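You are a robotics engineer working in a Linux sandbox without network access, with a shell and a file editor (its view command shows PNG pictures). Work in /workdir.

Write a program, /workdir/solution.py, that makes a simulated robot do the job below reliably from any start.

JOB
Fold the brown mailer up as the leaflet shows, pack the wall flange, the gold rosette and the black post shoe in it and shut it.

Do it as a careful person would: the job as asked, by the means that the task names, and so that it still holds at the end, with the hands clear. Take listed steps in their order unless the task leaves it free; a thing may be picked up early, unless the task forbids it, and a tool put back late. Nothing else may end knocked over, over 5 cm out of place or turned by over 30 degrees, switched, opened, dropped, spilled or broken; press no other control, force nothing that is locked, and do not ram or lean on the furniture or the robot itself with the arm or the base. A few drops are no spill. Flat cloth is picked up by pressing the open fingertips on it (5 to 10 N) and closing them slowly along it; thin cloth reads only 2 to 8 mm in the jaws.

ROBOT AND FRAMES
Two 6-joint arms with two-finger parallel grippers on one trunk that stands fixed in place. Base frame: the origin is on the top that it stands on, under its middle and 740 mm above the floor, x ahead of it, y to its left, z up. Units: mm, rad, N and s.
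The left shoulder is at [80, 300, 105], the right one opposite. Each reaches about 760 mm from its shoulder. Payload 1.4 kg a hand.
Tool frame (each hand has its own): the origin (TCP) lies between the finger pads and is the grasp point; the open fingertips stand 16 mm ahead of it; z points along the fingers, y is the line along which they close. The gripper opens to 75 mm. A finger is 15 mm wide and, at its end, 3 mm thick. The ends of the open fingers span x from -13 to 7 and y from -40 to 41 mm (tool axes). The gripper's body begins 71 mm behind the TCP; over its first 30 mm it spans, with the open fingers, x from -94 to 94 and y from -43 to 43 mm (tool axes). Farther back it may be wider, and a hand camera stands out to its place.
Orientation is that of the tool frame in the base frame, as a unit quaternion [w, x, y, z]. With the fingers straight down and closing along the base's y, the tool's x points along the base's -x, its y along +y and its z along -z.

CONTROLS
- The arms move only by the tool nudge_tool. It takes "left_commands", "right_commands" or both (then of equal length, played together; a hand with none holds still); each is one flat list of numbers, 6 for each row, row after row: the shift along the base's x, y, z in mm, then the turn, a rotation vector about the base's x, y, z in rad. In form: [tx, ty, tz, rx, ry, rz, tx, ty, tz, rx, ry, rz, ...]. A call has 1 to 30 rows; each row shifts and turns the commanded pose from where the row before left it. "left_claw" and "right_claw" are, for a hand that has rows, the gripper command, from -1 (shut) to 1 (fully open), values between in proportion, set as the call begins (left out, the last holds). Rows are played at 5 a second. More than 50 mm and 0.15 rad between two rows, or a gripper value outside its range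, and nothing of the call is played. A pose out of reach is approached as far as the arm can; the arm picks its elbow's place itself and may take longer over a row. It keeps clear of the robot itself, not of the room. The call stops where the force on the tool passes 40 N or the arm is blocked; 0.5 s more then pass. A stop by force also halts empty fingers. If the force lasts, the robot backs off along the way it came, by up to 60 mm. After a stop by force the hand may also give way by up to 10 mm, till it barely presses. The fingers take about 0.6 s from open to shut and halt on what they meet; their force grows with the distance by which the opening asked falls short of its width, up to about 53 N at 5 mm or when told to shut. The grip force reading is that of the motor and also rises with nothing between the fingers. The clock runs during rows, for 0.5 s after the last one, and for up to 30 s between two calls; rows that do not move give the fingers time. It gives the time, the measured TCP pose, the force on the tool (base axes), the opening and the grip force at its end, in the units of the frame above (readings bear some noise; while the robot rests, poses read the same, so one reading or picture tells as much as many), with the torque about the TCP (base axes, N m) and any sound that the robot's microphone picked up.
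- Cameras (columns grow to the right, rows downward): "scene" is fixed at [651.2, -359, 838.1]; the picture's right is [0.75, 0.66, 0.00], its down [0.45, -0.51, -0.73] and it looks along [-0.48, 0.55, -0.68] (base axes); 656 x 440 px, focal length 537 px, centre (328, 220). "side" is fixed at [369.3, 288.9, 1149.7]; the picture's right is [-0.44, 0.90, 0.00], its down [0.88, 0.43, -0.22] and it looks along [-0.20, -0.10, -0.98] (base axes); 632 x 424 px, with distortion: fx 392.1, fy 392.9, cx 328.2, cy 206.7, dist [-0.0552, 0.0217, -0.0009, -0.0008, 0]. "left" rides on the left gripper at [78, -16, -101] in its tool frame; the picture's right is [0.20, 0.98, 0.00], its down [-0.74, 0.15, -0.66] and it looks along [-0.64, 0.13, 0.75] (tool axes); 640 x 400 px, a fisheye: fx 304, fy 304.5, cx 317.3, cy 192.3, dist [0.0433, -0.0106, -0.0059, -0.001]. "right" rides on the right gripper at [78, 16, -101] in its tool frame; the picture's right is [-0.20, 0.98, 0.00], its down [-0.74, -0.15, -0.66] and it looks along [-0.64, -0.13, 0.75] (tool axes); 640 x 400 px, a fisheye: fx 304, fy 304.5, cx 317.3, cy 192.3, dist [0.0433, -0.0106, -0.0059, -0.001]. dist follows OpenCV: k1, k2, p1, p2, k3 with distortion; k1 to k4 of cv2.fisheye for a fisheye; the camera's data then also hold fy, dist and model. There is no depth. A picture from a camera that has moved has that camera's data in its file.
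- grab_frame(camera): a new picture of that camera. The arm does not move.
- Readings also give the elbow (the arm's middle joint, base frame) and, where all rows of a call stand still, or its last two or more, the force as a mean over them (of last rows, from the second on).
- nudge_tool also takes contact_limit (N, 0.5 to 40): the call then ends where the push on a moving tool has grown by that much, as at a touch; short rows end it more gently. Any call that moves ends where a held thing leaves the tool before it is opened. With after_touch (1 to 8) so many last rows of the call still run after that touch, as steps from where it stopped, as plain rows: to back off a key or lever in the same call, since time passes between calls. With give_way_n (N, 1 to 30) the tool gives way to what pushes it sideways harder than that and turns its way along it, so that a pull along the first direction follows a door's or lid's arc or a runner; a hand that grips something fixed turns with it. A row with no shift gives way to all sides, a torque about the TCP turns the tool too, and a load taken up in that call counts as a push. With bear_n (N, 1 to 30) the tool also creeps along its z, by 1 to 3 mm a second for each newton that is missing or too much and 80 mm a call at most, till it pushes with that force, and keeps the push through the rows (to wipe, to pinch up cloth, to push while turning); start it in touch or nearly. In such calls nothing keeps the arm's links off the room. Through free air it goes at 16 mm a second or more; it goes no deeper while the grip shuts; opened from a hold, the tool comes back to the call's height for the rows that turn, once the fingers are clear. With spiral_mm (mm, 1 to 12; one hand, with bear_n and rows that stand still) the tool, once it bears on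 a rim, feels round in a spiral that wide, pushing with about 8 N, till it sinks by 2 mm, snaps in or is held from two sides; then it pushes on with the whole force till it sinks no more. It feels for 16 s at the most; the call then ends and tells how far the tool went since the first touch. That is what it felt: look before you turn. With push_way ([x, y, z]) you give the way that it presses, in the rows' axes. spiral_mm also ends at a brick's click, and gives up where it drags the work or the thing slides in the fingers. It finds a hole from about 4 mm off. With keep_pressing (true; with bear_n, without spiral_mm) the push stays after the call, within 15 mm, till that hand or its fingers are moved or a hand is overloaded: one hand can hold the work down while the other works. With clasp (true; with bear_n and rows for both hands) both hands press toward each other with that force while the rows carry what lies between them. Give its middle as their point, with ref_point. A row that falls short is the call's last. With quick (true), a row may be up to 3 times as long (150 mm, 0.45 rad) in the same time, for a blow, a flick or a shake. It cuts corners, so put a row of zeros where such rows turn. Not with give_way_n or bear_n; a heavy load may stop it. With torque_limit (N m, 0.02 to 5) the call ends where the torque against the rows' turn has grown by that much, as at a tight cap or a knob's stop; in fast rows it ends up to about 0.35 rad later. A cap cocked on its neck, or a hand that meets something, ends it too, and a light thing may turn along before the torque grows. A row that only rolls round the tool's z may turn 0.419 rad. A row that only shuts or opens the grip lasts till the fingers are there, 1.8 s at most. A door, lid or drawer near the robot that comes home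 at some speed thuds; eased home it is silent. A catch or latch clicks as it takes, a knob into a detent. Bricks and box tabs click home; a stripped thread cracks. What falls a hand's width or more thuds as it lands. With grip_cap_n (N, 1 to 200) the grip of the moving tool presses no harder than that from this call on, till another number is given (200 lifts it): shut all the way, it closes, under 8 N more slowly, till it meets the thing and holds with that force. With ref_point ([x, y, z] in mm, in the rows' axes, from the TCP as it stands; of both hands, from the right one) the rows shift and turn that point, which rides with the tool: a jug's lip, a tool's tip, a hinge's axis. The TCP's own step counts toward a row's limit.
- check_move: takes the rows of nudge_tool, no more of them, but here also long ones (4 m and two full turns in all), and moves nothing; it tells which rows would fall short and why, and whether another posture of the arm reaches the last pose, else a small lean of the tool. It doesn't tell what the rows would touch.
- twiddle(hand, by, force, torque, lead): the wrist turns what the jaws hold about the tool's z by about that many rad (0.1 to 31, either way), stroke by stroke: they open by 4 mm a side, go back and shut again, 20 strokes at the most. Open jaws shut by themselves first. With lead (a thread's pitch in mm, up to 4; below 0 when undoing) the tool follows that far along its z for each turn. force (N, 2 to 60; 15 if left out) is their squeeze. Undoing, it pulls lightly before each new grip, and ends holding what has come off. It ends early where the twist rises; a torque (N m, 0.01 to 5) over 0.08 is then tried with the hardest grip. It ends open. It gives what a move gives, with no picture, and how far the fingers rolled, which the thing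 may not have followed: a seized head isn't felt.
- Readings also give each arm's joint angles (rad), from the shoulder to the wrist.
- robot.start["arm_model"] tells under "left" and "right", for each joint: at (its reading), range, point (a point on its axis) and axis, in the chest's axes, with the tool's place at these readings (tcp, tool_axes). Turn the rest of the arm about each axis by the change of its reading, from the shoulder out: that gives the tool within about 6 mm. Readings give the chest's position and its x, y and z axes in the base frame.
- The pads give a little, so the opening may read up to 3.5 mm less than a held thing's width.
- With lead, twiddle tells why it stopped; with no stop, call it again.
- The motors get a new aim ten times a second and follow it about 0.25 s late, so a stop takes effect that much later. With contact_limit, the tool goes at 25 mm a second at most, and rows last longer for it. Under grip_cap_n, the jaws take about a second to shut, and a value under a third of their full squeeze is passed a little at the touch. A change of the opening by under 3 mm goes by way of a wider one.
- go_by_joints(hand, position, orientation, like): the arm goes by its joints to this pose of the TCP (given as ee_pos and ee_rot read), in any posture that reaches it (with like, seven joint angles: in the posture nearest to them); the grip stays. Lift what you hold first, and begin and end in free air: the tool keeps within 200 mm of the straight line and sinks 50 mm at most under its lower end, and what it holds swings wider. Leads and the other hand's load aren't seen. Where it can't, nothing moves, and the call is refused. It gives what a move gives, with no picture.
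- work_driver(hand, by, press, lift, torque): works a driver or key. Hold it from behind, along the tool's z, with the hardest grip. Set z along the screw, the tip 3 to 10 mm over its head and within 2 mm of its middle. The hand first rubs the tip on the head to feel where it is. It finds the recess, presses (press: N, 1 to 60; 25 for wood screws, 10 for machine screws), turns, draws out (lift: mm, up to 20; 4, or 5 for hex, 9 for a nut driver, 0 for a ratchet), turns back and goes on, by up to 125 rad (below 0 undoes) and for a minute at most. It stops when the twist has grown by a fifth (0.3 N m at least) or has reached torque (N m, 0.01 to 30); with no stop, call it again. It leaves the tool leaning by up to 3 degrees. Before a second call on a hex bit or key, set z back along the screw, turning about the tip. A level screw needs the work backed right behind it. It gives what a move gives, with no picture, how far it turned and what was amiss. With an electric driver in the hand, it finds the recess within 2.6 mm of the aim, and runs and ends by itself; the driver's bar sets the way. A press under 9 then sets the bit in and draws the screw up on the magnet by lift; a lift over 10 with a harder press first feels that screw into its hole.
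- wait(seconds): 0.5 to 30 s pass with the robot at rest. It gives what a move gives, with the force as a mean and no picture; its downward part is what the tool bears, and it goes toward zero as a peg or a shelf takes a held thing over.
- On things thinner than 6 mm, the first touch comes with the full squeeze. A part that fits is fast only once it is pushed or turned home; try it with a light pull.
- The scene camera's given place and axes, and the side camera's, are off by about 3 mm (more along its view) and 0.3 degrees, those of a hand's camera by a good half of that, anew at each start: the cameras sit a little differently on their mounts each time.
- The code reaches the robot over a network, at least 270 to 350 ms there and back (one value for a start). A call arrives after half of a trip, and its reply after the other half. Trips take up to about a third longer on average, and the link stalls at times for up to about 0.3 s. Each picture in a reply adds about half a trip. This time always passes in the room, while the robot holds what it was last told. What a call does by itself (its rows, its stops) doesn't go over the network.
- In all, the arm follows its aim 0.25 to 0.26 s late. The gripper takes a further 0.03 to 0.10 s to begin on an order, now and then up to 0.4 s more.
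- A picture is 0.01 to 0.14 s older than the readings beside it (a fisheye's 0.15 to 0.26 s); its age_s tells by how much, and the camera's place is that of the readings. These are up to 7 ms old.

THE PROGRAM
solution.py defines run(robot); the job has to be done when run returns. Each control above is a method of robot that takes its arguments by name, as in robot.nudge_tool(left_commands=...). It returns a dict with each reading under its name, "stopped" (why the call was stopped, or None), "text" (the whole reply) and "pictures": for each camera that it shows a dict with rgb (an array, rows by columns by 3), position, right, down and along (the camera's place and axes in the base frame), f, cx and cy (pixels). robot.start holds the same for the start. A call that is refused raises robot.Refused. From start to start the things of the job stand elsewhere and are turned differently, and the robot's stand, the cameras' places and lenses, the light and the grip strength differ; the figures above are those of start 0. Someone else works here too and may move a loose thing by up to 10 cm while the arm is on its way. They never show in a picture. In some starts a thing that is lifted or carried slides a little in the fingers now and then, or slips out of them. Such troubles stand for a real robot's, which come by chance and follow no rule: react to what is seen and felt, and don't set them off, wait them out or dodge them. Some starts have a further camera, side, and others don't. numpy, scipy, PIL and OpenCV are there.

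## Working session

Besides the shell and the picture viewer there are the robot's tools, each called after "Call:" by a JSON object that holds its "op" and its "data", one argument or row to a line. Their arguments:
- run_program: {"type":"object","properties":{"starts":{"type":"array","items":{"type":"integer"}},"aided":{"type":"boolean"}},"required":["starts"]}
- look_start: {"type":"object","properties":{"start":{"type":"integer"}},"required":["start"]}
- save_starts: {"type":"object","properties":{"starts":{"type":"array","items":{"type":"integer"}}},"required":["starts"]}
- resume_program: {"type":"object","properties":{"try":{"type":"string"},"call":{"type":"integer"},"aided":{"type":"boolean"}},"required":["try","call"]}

Start 0 reads:
time_s: 0.0
left_ee_pos: [394.0, 296.4, 113.1]
left_ee_rot: [-0.017, 0.0, 1.0, -0.003]
left_ft_force: [0.6, -0.5, 0.3]
left_ft_torque: [0.03, -0.01, 0.03]
left_gripper_width: 75.0
left_grip_force: 0.0
left_joint angles: [0.007, 0.447, 0.0, 1.33, 1.4, 1.566, 0.007]
left_elbow: [196.2, 300.6, 342.4]
right_ee_pos: [398.3, -296.9, 118.9]
right_ee_rot: [-0.015, 0.002, 1.0, 0.002]
right_ft_force: [0.8, 0.5, 0.6]
right_ft_torque: [-0.02, 0.01, 0.04]
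right_gripper_width: 74.9
right_grip_force: 0.0
right_joint angles: [0.007, 0.463, 0.0, 1.283, 1.426, 1.567, 0.01]
right_elbow: [199.2, -299.9, 340.0]
chest position: [-0.1, 0.1, 105.1]
chest axes: [[1.0, 0.0, 0.0], [0.0, 1.0, 0.0], [0.0, 0.0, 1.0]]
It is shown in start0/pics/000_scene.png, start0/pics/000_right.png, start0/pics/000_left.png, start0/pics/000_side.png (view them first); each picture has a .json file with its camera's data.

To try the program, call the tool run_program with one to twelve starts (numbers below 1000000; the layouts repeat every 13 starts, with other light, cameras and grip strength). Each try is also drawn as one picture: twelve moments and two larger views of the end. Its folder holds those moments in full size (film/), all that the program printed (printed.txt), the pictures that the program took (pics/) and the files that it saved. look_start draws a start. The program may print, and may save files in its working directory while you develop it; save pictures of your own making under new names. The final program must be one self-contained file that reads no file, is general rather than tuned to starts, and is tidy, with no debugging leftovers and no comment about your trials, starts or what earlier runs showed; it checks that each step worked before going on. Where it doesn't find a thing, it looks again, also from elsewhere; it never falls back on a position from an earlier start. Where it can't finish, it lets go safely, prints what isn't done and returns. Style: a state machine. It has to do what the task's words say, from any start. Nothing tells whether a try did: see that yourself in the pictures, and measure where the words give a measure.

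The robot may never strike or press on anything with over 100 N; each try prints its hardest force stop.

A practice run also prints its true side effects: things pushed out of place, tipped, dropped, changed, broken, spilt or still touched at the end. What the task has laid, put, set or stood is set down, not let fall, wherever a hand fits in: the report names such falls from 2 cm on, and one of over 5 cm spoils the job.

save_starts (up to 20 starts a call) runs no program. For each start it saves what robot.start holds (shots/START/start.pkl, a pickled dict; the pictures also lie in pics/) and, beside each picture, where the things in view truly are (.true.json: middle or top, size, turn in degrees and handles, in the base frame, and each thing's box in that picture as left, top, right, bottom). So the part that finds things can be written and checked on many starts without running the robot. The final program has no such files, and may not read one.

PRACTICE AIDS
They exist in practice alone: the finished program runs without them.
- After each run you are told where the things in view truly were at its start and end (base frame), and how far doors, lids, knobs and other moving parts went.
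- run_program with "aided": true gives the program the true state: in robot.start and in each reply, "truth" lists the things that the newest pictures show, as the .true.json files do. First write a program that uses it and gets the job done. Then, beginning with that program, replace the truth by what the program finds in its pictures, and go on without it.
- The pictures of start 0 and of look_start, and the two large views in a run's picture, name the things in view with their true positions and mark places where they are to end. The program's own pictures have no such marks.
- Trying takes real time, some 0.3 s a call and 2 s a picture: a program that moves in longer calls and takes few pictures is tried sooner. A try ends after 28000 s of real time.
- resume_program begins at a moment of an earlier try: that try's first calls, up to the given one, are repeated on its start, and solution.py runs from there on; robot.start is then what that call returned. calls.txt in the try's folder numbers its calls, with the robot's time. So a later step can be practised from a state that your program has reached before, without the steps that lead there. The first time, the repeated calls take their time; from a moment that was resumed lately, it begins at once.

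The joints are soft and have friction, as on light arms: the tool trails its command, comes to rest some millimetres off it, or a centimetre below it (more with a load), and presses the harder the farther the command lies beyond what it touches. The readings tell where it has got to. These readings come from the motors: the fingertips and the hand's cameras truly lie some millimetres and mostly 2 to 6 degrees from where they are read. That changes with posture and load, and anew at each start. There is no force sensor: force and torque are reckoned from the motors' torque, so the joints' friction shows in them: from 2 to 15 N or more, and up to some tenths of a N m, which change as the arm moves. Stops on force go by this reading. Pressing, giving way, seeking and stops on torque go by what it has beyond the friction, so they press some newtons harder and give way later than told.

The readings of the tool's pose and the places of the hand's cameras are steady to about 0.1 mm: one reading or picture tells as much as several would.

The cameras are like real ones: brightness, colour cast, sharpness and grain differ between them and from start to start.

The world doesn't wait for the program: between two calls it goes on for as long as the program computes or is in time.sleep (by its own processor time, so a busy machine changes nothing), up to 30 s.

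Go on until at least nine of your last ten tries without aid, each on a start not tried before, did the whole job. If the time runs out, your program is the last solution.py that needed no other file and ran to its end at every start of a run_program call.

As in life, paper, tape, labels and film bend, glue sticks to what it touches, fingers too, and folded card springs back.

```bash
cd /workdir; ls -laR . | head -50; cat start0/pics/*.json; nproc; free -g; python3 -c "import cv2, scipy, numpy; print(cv2.__version__, scipy.__version__, numpy.__version__)"
```

```text
.:
total 16
drwxr-xr-x  4 agent agent 4096 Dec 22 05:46 .
drwxr-xr-x 22 root  root  4096 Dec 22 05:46 ..
drwxr-xr-x  2 agent agent 4096 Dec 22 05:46 pics
drwxr-xr-x  3 agent agent 4096 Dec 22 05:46 start0

./pics:
total 8
drwxr-xr-x 2 agent agent 4096 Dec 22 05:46 .
drwxr-xr-x 4 agent agent 4096 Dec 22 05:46 ..

./start0:
total 12
drwxr-xr-x 3 agent agent 4096 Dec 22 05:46 .
drwxr-xr-x 4 agent agent 4096 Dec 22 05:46 ..
drwxr-xr-x 2 agent agent 4096 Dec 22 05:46 pics

./start0/pics:
total 1380
drwxr-xr-x 2 agent agent   4096 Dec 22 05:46 .
drwxr-xr-x 3 agent agent   4096 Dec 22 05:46 ..
-rw-r--r-- 1 agent agent    271 Jan  1  1970 000_left.json
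-rw-r--r-- 1 agent agent 302876 Jan  1  1970 000_left.png
-rw-r--r-- 1 agent agent    273 Jan  1  1970 000_right.json
-rw-r--r-- 1 agent agent 286546 Jan  1  1970 000_right.png
-rw-r--r-- 1 agent agent    195 Jan  1  1970 000_scene.json
-rw-r--r-- 1 agent agent 411788 Jan  1  1970 000_scene.png
-rw-r--r-- 1 agent agent    275 Jan  1  1970 000_side.json
-rw-r--r-- 1 agent agent 382606 Jan  1  1970 000_side.png
{"position": [319.5, 280.5, 216.7], "right": [-0.2012, 0.9795, 0.0018], "down": [0.761, 0.1551, 0.6299], "along": [0.6168, 0.1281, -0.7767], "f": 304.0, "cx": 317.3, "cy": 192.3, "fy": 304.5, "dist": [0.0433, -0.0106, -0.0059, -0.001], "model": "fisheye", "age_s": 0.243}{"position": [323.7, -281.6, 222.1], "right": [0.2083, 0.978, -0.0027], "down": [0.7565, -0.1594, 0.6342], "along": [0.6199, -0.134, -0.7732], "f": 304.0, "cx": 317.3, "cy": 192.3, "fy": 304.5, "dist": [0.0433, -0.0106, -0.0059, -0.001], "model": "fisheye", "age_s": 0.243}{"position": [651.2, -359.0, 838.1], "right": [0.7508, 0.6605, 0.0], "down": [0.4508, -0.5124, -0.7309], "along": [-0.4827, 0.5488, -0.6825], "f": 537.0, "cx": 328.0, "cy": 220.0, "age_s": 0.106}{"position": [369.3, 288.9, 1149.7], "right": [-0.437, 0.8995, 0.0], "down": [0.8771, 0.4262, -0.2216], "along": [-0.1993, -0.0968, -0.9751], "f": 392.1, "cx": 328.2, "cy": 206.7, "fy": 392.9, "dist": [-0.0552, 0.0217, -0.0009, -0.0008, 0], "model": "radial", "age_s": 0.106}2
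               total        used        free      shared  buff/cache   available
Mem:               3           0           3           0           0           3
Swap:              0           0           0
4.12.0 1.16.1 2.3.5
```

View /workdir/start0/pics/000_scene.png

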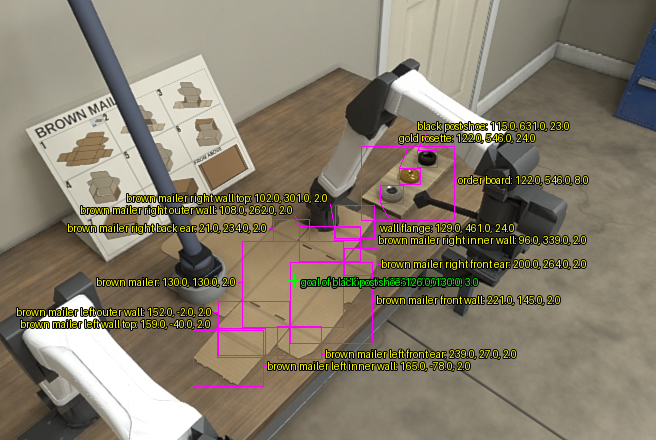

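View /workdir/start0/pics/000_side.png

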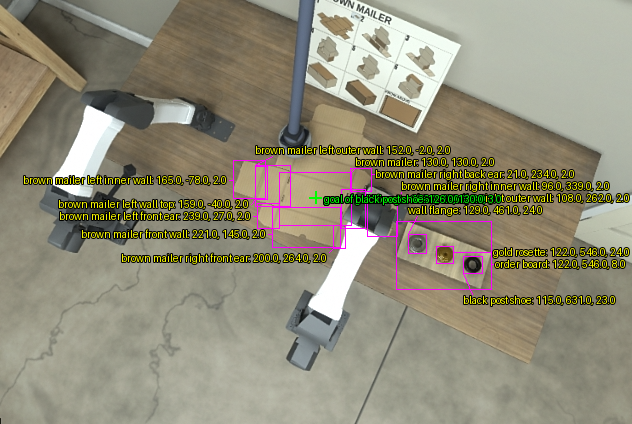

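View /workdir/start0/pics/000_left.png

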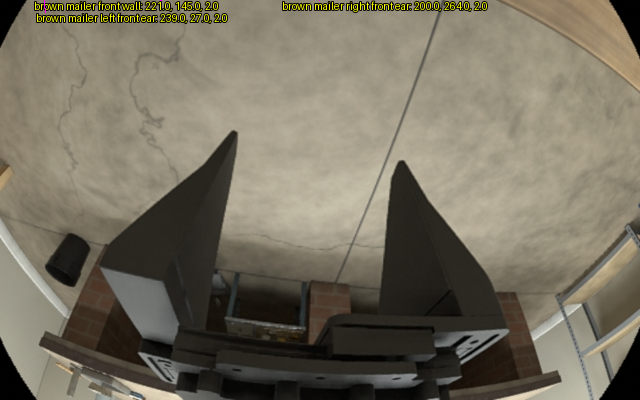

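View /workdir/start0/pics/000_right.png

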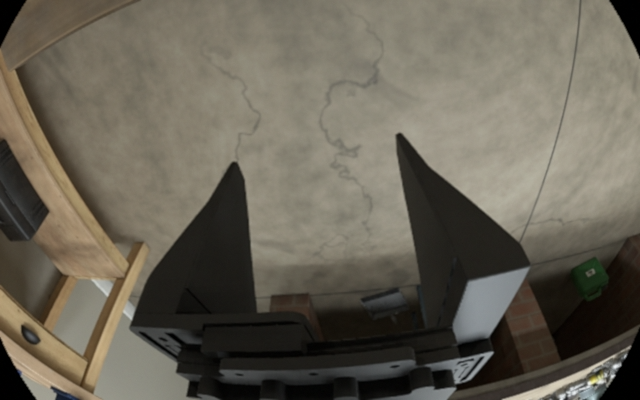

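Call:
{"op": "save_starts", "data": {
  "starts": [0,1,2,3,4,5,6,7,8,9,10,11,12]
}}

```text
shots/0: start.pkl, pics/000_scene.true.json, pics/000_right.true.json, pics/000_left.true.json, pics/000_side.true.json
shots/1: start.pkl, pics/000_scene.true.json, pics/000_right.true.json, pics/000_left.true.json, pics/000_side.true.json
shots/2: start.pkl, pics/000_scene.true.json, pics/000_right.true.json, pics/000_left.true.json, pics/000_side.true.json
shots/3: start.pkl, pics/000_scene.true.json, pics/000_right.true.json, pics/000_left.true.json, pics/000_side.true.json
shots/4: start.pkl, pics/000_scene.true.json, pics/000_right.true.json, pics/000_left.true.json, pics/000_side.true.json
shots/5: start.pkl, pics/000_scene.true.json, pics/000_right.true.json, pics/000_left.true.json, pics/000_side.true.json
shots/6: start.pkl, pics/000_scene.true.json, pics/000_right.true.json, pics/000_left.true.json, pics/000_side.true.json
shots/7: start.pkl, pics/000_scene.true.json, pics/000_right.true.json, pics/000_left.true.json, pics/000_side.true.json
shots/8: start.pkl, pics/000_scene.true.json, pics/000_right.true.json, pics/000_left.true.json, pics/000_side.true.json
shots/9: start.pkl, pics/000_scene.true.json, pics/000_right.true.json, pics/000_left.true.json, pics/000_side.true.json
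shots/10: start.pkl, pics/000_scene.true.json, pics/000_right.true.json, pics/000_left.true.json, pics/000_side.true.json
shots/11: start.pkl, pics/000_scene.true.json, pics/000_right.true.json, pics/000_left.true.json, pics/000_side.true.json
shots/12: start.pkl, pics/000_scene.true.json, pics/000_right.true.json, pics/000_left.true.json, pics/000_side.true.json
```

```bash
cd /workdir; ls -R shots/0; cat shots/0/pics/000_scene.true.json; echo; python3 -c "
import pickle
d=pickle.load(open('shots/0/start.pkl','rb'))
for k,v in d.items():
    if k=='pictures':
        for c,p in v.items(): print(c,{kk:(vv if kk!='rgb' else vv.shape) for kk,vv in p.items()})
    else: print(k,v)
"
```

```text
shots/0:
pics
start.pkl

shots/0/pics:
000_left.json
000_left.png
000_left.true.json
000_right.json
000_right.png
000_right.true.json
000_scene.json
000_scene.png
000_scene.true.json
000_side.json
000_side.png
000_side.true.json
{"time_s": 0.0, "things": [{"name": "brown mailer", "centre": [130.0, 130.0, 2.0], "size": [196.0, 113.0, 3.0], "yaw": 99.0, "tilt": 0, "foot_top_z": [0.0, 3.0], "box": [242, 241, 343, 327]}, {"name": "wall flange", "centre": [129.0, 461.0, 24.0], "size": [54.0, 54.0, 17.0], "yaw": 5.0, "tilt": 0, "foot_top_z": [15.0, 32.0], "box": [380, 185, 403, 203]}, {"name": "brown mailer inside", "top": [126.0, 130.0, 3.0], "size": [152.0, 86.0], "yaw": 99.0}, {"name": "gold rosette", "centre": [122.0, 546.0, 24.0], "size": [50.0, 50.0, 17.0], "yaw": 5.0, "tilt": 0, "foot_top_z": [15.0, 32.0], "box": [399, 168, 420, 184]}, {"name": "black post shoe", "centre": [115.0, 631.0, 23.0], "size": [48.0, 48.0, 16.0], "yaw": 5.0, "tilt": 0, "foot_top_z": [15.0, 31.0], "box": [417, 150, 437, 167]}, {"name": "brown mailer right front ear", "centre": [200.0, 264.0, 2.0], "handles":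 [[193.0, 282.0, 2.0]], "moves": "turns", "axis": [0.99, 0.16, 0.0], "pivot": [206.0, 239.0, 2.0], "now": -0.0, "shut_open": [90.0, 0.0], "box": [344, 248, 377, 275]}, {"name": "brown mailer front wall", "centre": [221.0, 145.0, 2.0], "moves": "turns", "axis": [0.16, -0.99, 0.0], "pivot": [186.0, 140.0, 2.0], "now": 0.0, "shut_open": [90.0, 0.0], "box": [290, 262, 372, 343]}, {"name": "brown mailer right outer wall", "centre": [108.0, 262.0, 2.0], "moves": "turns", "axis": [0.99, 0.16, 0.0], "pivot": [114.0, 227.0, 2.0], "now": -0.0, "shut_open": [90.0, 0.0], "box": [299, 226, 360, 261]}, {"name": "brown mailer right wall top", "centre": [102.0, 301.0, 2.0], "moves": "turns", "axis": [0.99, 0.16, 0.0], "pivot": [103.0, 297.0, 2.0], "now": 0.0, "shut_open": [90.0, 0.0], "box": [334, 227, 360, 240]}, {"name": "brown mailer right inner wall", "centre": [96.0, 339.0, 2.0], "handles": [[91.0, 365.0, 2.0]], "moves": "turns", "axis": [0.99, 0.16, 0.0], "pivot": [101.0, 304.0, 2.0], "now": 0.0, "shut_open": [90.0, 0.0], "box": [335, 205, 374, 238]}, {"name": "brown mailer left front ear", "centre": [239.0, 27.0, 2.0], "handles": [[239.0, 7.0, 2.0]], "moves": "turns", "axis": [-0.99, -0.16, 0.0], "pivot": [237.0, 52.0, 2.0], "now": -0.0, "shut_open": [90.0, 0.0], "box": [277, 326, 321, 359]}, {"name": "brown mailer left inner wall", "centre": [165.0, -78.0, 2.0], "handles": [[169.0, -105.0, 2.0]], "moves": "turns", "axis": [-0.99, -0.16, 0.0], "pivot": [159.0, -43.0, 2.0], "now": 0.0, "shut_open": [90.0, 0.0], "box": [193, 330, 263, 386]}, {"name": "brown mailer left wall top", "centre": [159.0, -40.0, 2.0], "moves": "turns", "axis": [-0.99, -0.16, 0.0], "pivot": [158.0, -37.0, 2.0], "now": 0.0, "shut_open": [90.0, 0.0], "box": [217, 328, 265, 357]}, {"name": "order board", "centre":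 [122.0, 546.0, 8.0], "size": [110.0, 260.0, 15.0], "yaw": 5.0, "tilt": 0, "foot_top_z": [0.0, 15.0], "box": [361, 146, 454, 220]}, {"name": "brown mailer right back ear", "centre": [21.0, 234.0, 2.0], "handles": [[22.0, 254.0, 2.0]], "moves": "turns", "axis": [0.99, 0.16, 0.0], "pivot": [23.0, 209.0, 2.0], "now": 0.0, "shut_open": [90.0, 0.0], "box": [273, 219, 309, 241]}, {"name": "brown mailer left outer wall", "centre": [152.0, -2.0, 2.0], "moves": "turns", "axis": [-0.99, -0.16, 0.0], "pivot": [146.0, 33.0, 2.0], "now": -0.0, "shut_open": [90.0, 0.0], "box": [218, 301, 289, 355]}]}
stopped None
text time_s: 0.0
left_ee_pos: [394.0, 296.4, 113.1]
left_ee_rot: [-0.017, 0.0, 1.0, -0.003]
left_ft_force: [0.6, -0.5, 0.3]
left_ft_torque: [0.03, -0.01, 0.03]
left_gripper_width: 75.0
left_grip_force: 0.0
left_joint angles: [0.007, 0.447, 0.0, 1.33, 1.4, 1.566, 0.007]
left_elbow: [196.2, 300.6, 342.4]
right_ee_pos: [398.3, -296.9, 118.9]
right_ee_rot: [-0.015, 0.002, 1.0, 0.002]
right_ft_force: [0.8, 0.5, 0.6]
right_ft_torque: [-0.02, 0.01, 0.04]
right_gripper_width: 74.9
right_grip_force: 0.0
right_joint angles: [0.007, 0.463, 0.0, 1.283, 1.426, 1.567, 0.01]
right_elbow: [199.2, -299.9, 340.0]
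chest position: [-0.1, 0.1, 105.1]
chest axes: [[1.0, 0.0, 0.0], [0.0, 1.0, 0.0], [0.0, 0.0, 1.0]]
time_s 0.0
left_ee_pos [394.0, 296.4, 113.1]
left_ee_rot [-0.017, 0.0, 1.0, -0.003]
left_ft_force [0.6, -0.5, 0.3]
left_ft_torque [0.03, -0.01, 0.03]
left_gripper_width 75.0
left_grip_force 0.0
left_joint angles [0.007, 0.447, 0.0, 1.33, 1.4, 1.566, 0.007]
left_elbow [196.2, 300.6, 342.4]
right_ee_pos [398.3, -296.9, 118.9]
right_ee_rot [-0.015, 0.002, 1.0, 0.002]
right_ft_force [0.8, 0.5, 0.6]
right_ft_torque [-0.02, 0.01, 0.04]
right_gripper_width 74.9
right_grip_force 0.0
right_joint angles [0.007, 0.463, 0.0, 1.283, 1.426, 1.567, 0.01]
right_elbow [199.2, -299.9, 340.0]
chest position [-0.1, 0.1, 105.1]
chest axes [[1.0, 0.0, 0.0], [0.0, 1.0, 0.0], [0.0, 0.0, 1.0]]
scene {'position': array([ 651.2, -359. ,  838.1]), 'right': array([0.7508, 0.6605, 0.    ]), 'down': array([ 0.4508, -0.5124, -0.7309]), 'along': array([-0.4827,  0.5488, -0.6825]), 'f': 537.0, 'cx': 328.0, 'cy': 220.0, 'age_s': 0.106, 'rgb': (440, 656, 3)}
right {'position': array([ 323.7, -281.6,  222.1]), 'right': array([ 0.2083,  0.978 , -0.0027]), 'down': array([ 0.7565, -0.1594,  0.6342]), 'along': array([ 0.6199, -0.134 , -0.7732]), 'f': 304.0, 'cx': 317.3, 'cy': 192.3, 'fy': 304.5, 'dist': array([ 0.0433, -0.0106, -0.0059, -0.001 ]), 'model': 'fisheye', 'age_s': 0.243, 'rgb': (400, 640, 3)}
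left {'position': array([319.5, 280.5, 216.7]), 'right': array([-0.2012,  0.9795,  0.0018]), 'down': array([0.761 , 0.1551, 0.6299]), 'along': array([ 0.6168,  0.1281, -0.7767]), 'f': 304.0, 'cx': 317.3, 'cy': 192.3, 'fy': 304.5, 'dist': array([ 0.0433, -0.0106, -0.0059, -0.001 ]), 'model': 'fisheye', 'age_s': 0.243, 'rgb': (400, 640, 3)}
side {'position': array([ 369.3,  288.9, 1149.7]), 'right': array([-0.437 ,  0.8995,  0.    ]), 'down': array([ 0.8771,  0.4262, -0.2216]), 'along': array([-0.1993, -0.0968, -0.9751]), 'f': 392.1, 'cx': 328.2, 'cy': 206.7, 'fy': 392.9, 'dist': array([-0.0552,  0.0217, -0.0009, -0.0008,  0.    ]), 'model': 'radial', 'age_s': 0.106, 'rgb': (424, 632, 3)}
arm_model {'left': {'at': [0.00768, 0.44733, 0.0, 1.32924, 1.3994, 1.56573, 0.00698], 'range': [[-2.58309, 3.01942], [-1.53589, 2.05949], [0.0, 0.0], [0.03491, 3.05433], [-1.53589, 1.53589], [0.03491, 3.10669], [-2.05949, 2.05949]], 'point': [[60.0, 300.0, -40.9], [80.0, 299.8, 0.0], [80.0, 299.8, 0.0], [194.2, 298.9, 238.1], [446.3, 297.0, 246.7], [483.2, 296.8, 171.4], [442.5, 296.9, 137.5]], 'axis': [[0.0, 0.0, -1.0], [0.0077, 1.0, 0.0], [0.0, 0.0, 0.0], [0.0077, 1.0, 0.0], [0.0077, 1.0, 0.0], [0.9994, -0.0077, -0.0344], [0.0344, 0.0048, 0.9994]], 'slides': [False, False, False, False, False, False, False], 'tcp': [394.0, 296.3, 8.1], 'tool_axes': [[-0.9994, 0.0008, 0.0344], [0.0006, 1.0, -0.0049], [-0.0344, -0.0048, -0.9994]]}, 'right': {'at': [0.00628, 0.46269, 0.0, 1.28212, 1.42593, 1.56678, 0.01047], 'range': [[-2.58309, 3.01942], [-1.53589, 2.05949], [0.0, 0.0], [0.03491, 3.05433], [-1.53589, 1.53589], [0.03491, 3.10669], [-2.05949, 2.05949]], 'point': [[60.0, -300.0, -40.9], [80.0, -299.9, 0.0], [80.0, -299.9, 0.0], [197.8, -299.1, 236.3], [449.5, -297.5, 253.0], [486.8, -297.3,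 177.8], [446.3, -297.4, 143.7]], 'axis': [[0.0, 0.0, 1.0], [-0.0062, 1.0, 0.0], [0.0, 0.0, 0.0], [-0.0062, 1.0, 0.0], [-0.0062, 1.0, 0.0], [-0.9996, -0.0062, 0.0292], [-0.0292, 0.0039, -0.9996]], 'slides': [False, False, False, False, False, False, False], 'tcp': [398.5, -296.7, 14.1], 'tool_axes': [[-0.9996, 0.0042, 0.0292], [0.0043, 1.0, 0.0038], [-0.0292, 0.0039, -0.9996]]}}
```

```bash
cd /workdir; mkdir -p v; cat > mont.py <<'E'
import sys,cv2,numpy as np
def mont(files,out,cols=3,scale=1.0):
    ims=[cv2.imread(f) for f in files]
    ims=[i for i in ims if i is not None]
    h=max(i.shape[0] for i in ims); w=max(i.shape[1] for i in ims)
    rows=(len(ims)+cols-1)//cols
    M=np.zeros((rows*h,cols*w,3),np.uint8)
    for k,i in enumerate(ims):
        M[(k//cols)*h:(k//cols)*h+i.shape[0],(k%cols)*w:(k%cols)*w+i.shape[1]]=i
    if scale!=1: M=cv2.resize(M,None,fx=scale,fy=scale,interpolation=cv2.INTER_AREA if scale<1 else cv2.INTER_CUBIC)
    cv2.imwrite(out,M)
if __name__=='__main__':
    mont(sys.argv[4:],sys.argv[1],int(sys.argv[2]),float(sys.argv[3]))
E
python3 mont.py v/a.png 3 1 shots/{0,1,2,3,4,5}/pics/000_scene.png
python3 mont.py v/b.png 3 1 shots/{6,7,8,9,10,11,12}/pics/000_scene.png
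python3 -c "
import cv2
i=cv2.imread('shots/0/pics/000_scene.png')
cv2.imwrite('v/c.png',cv2.resize(i[40:400,10:470],None,fx=3,fy=3,interpolation=cv2.INTER_CUBIC))
"
```

```text
(no output)
```

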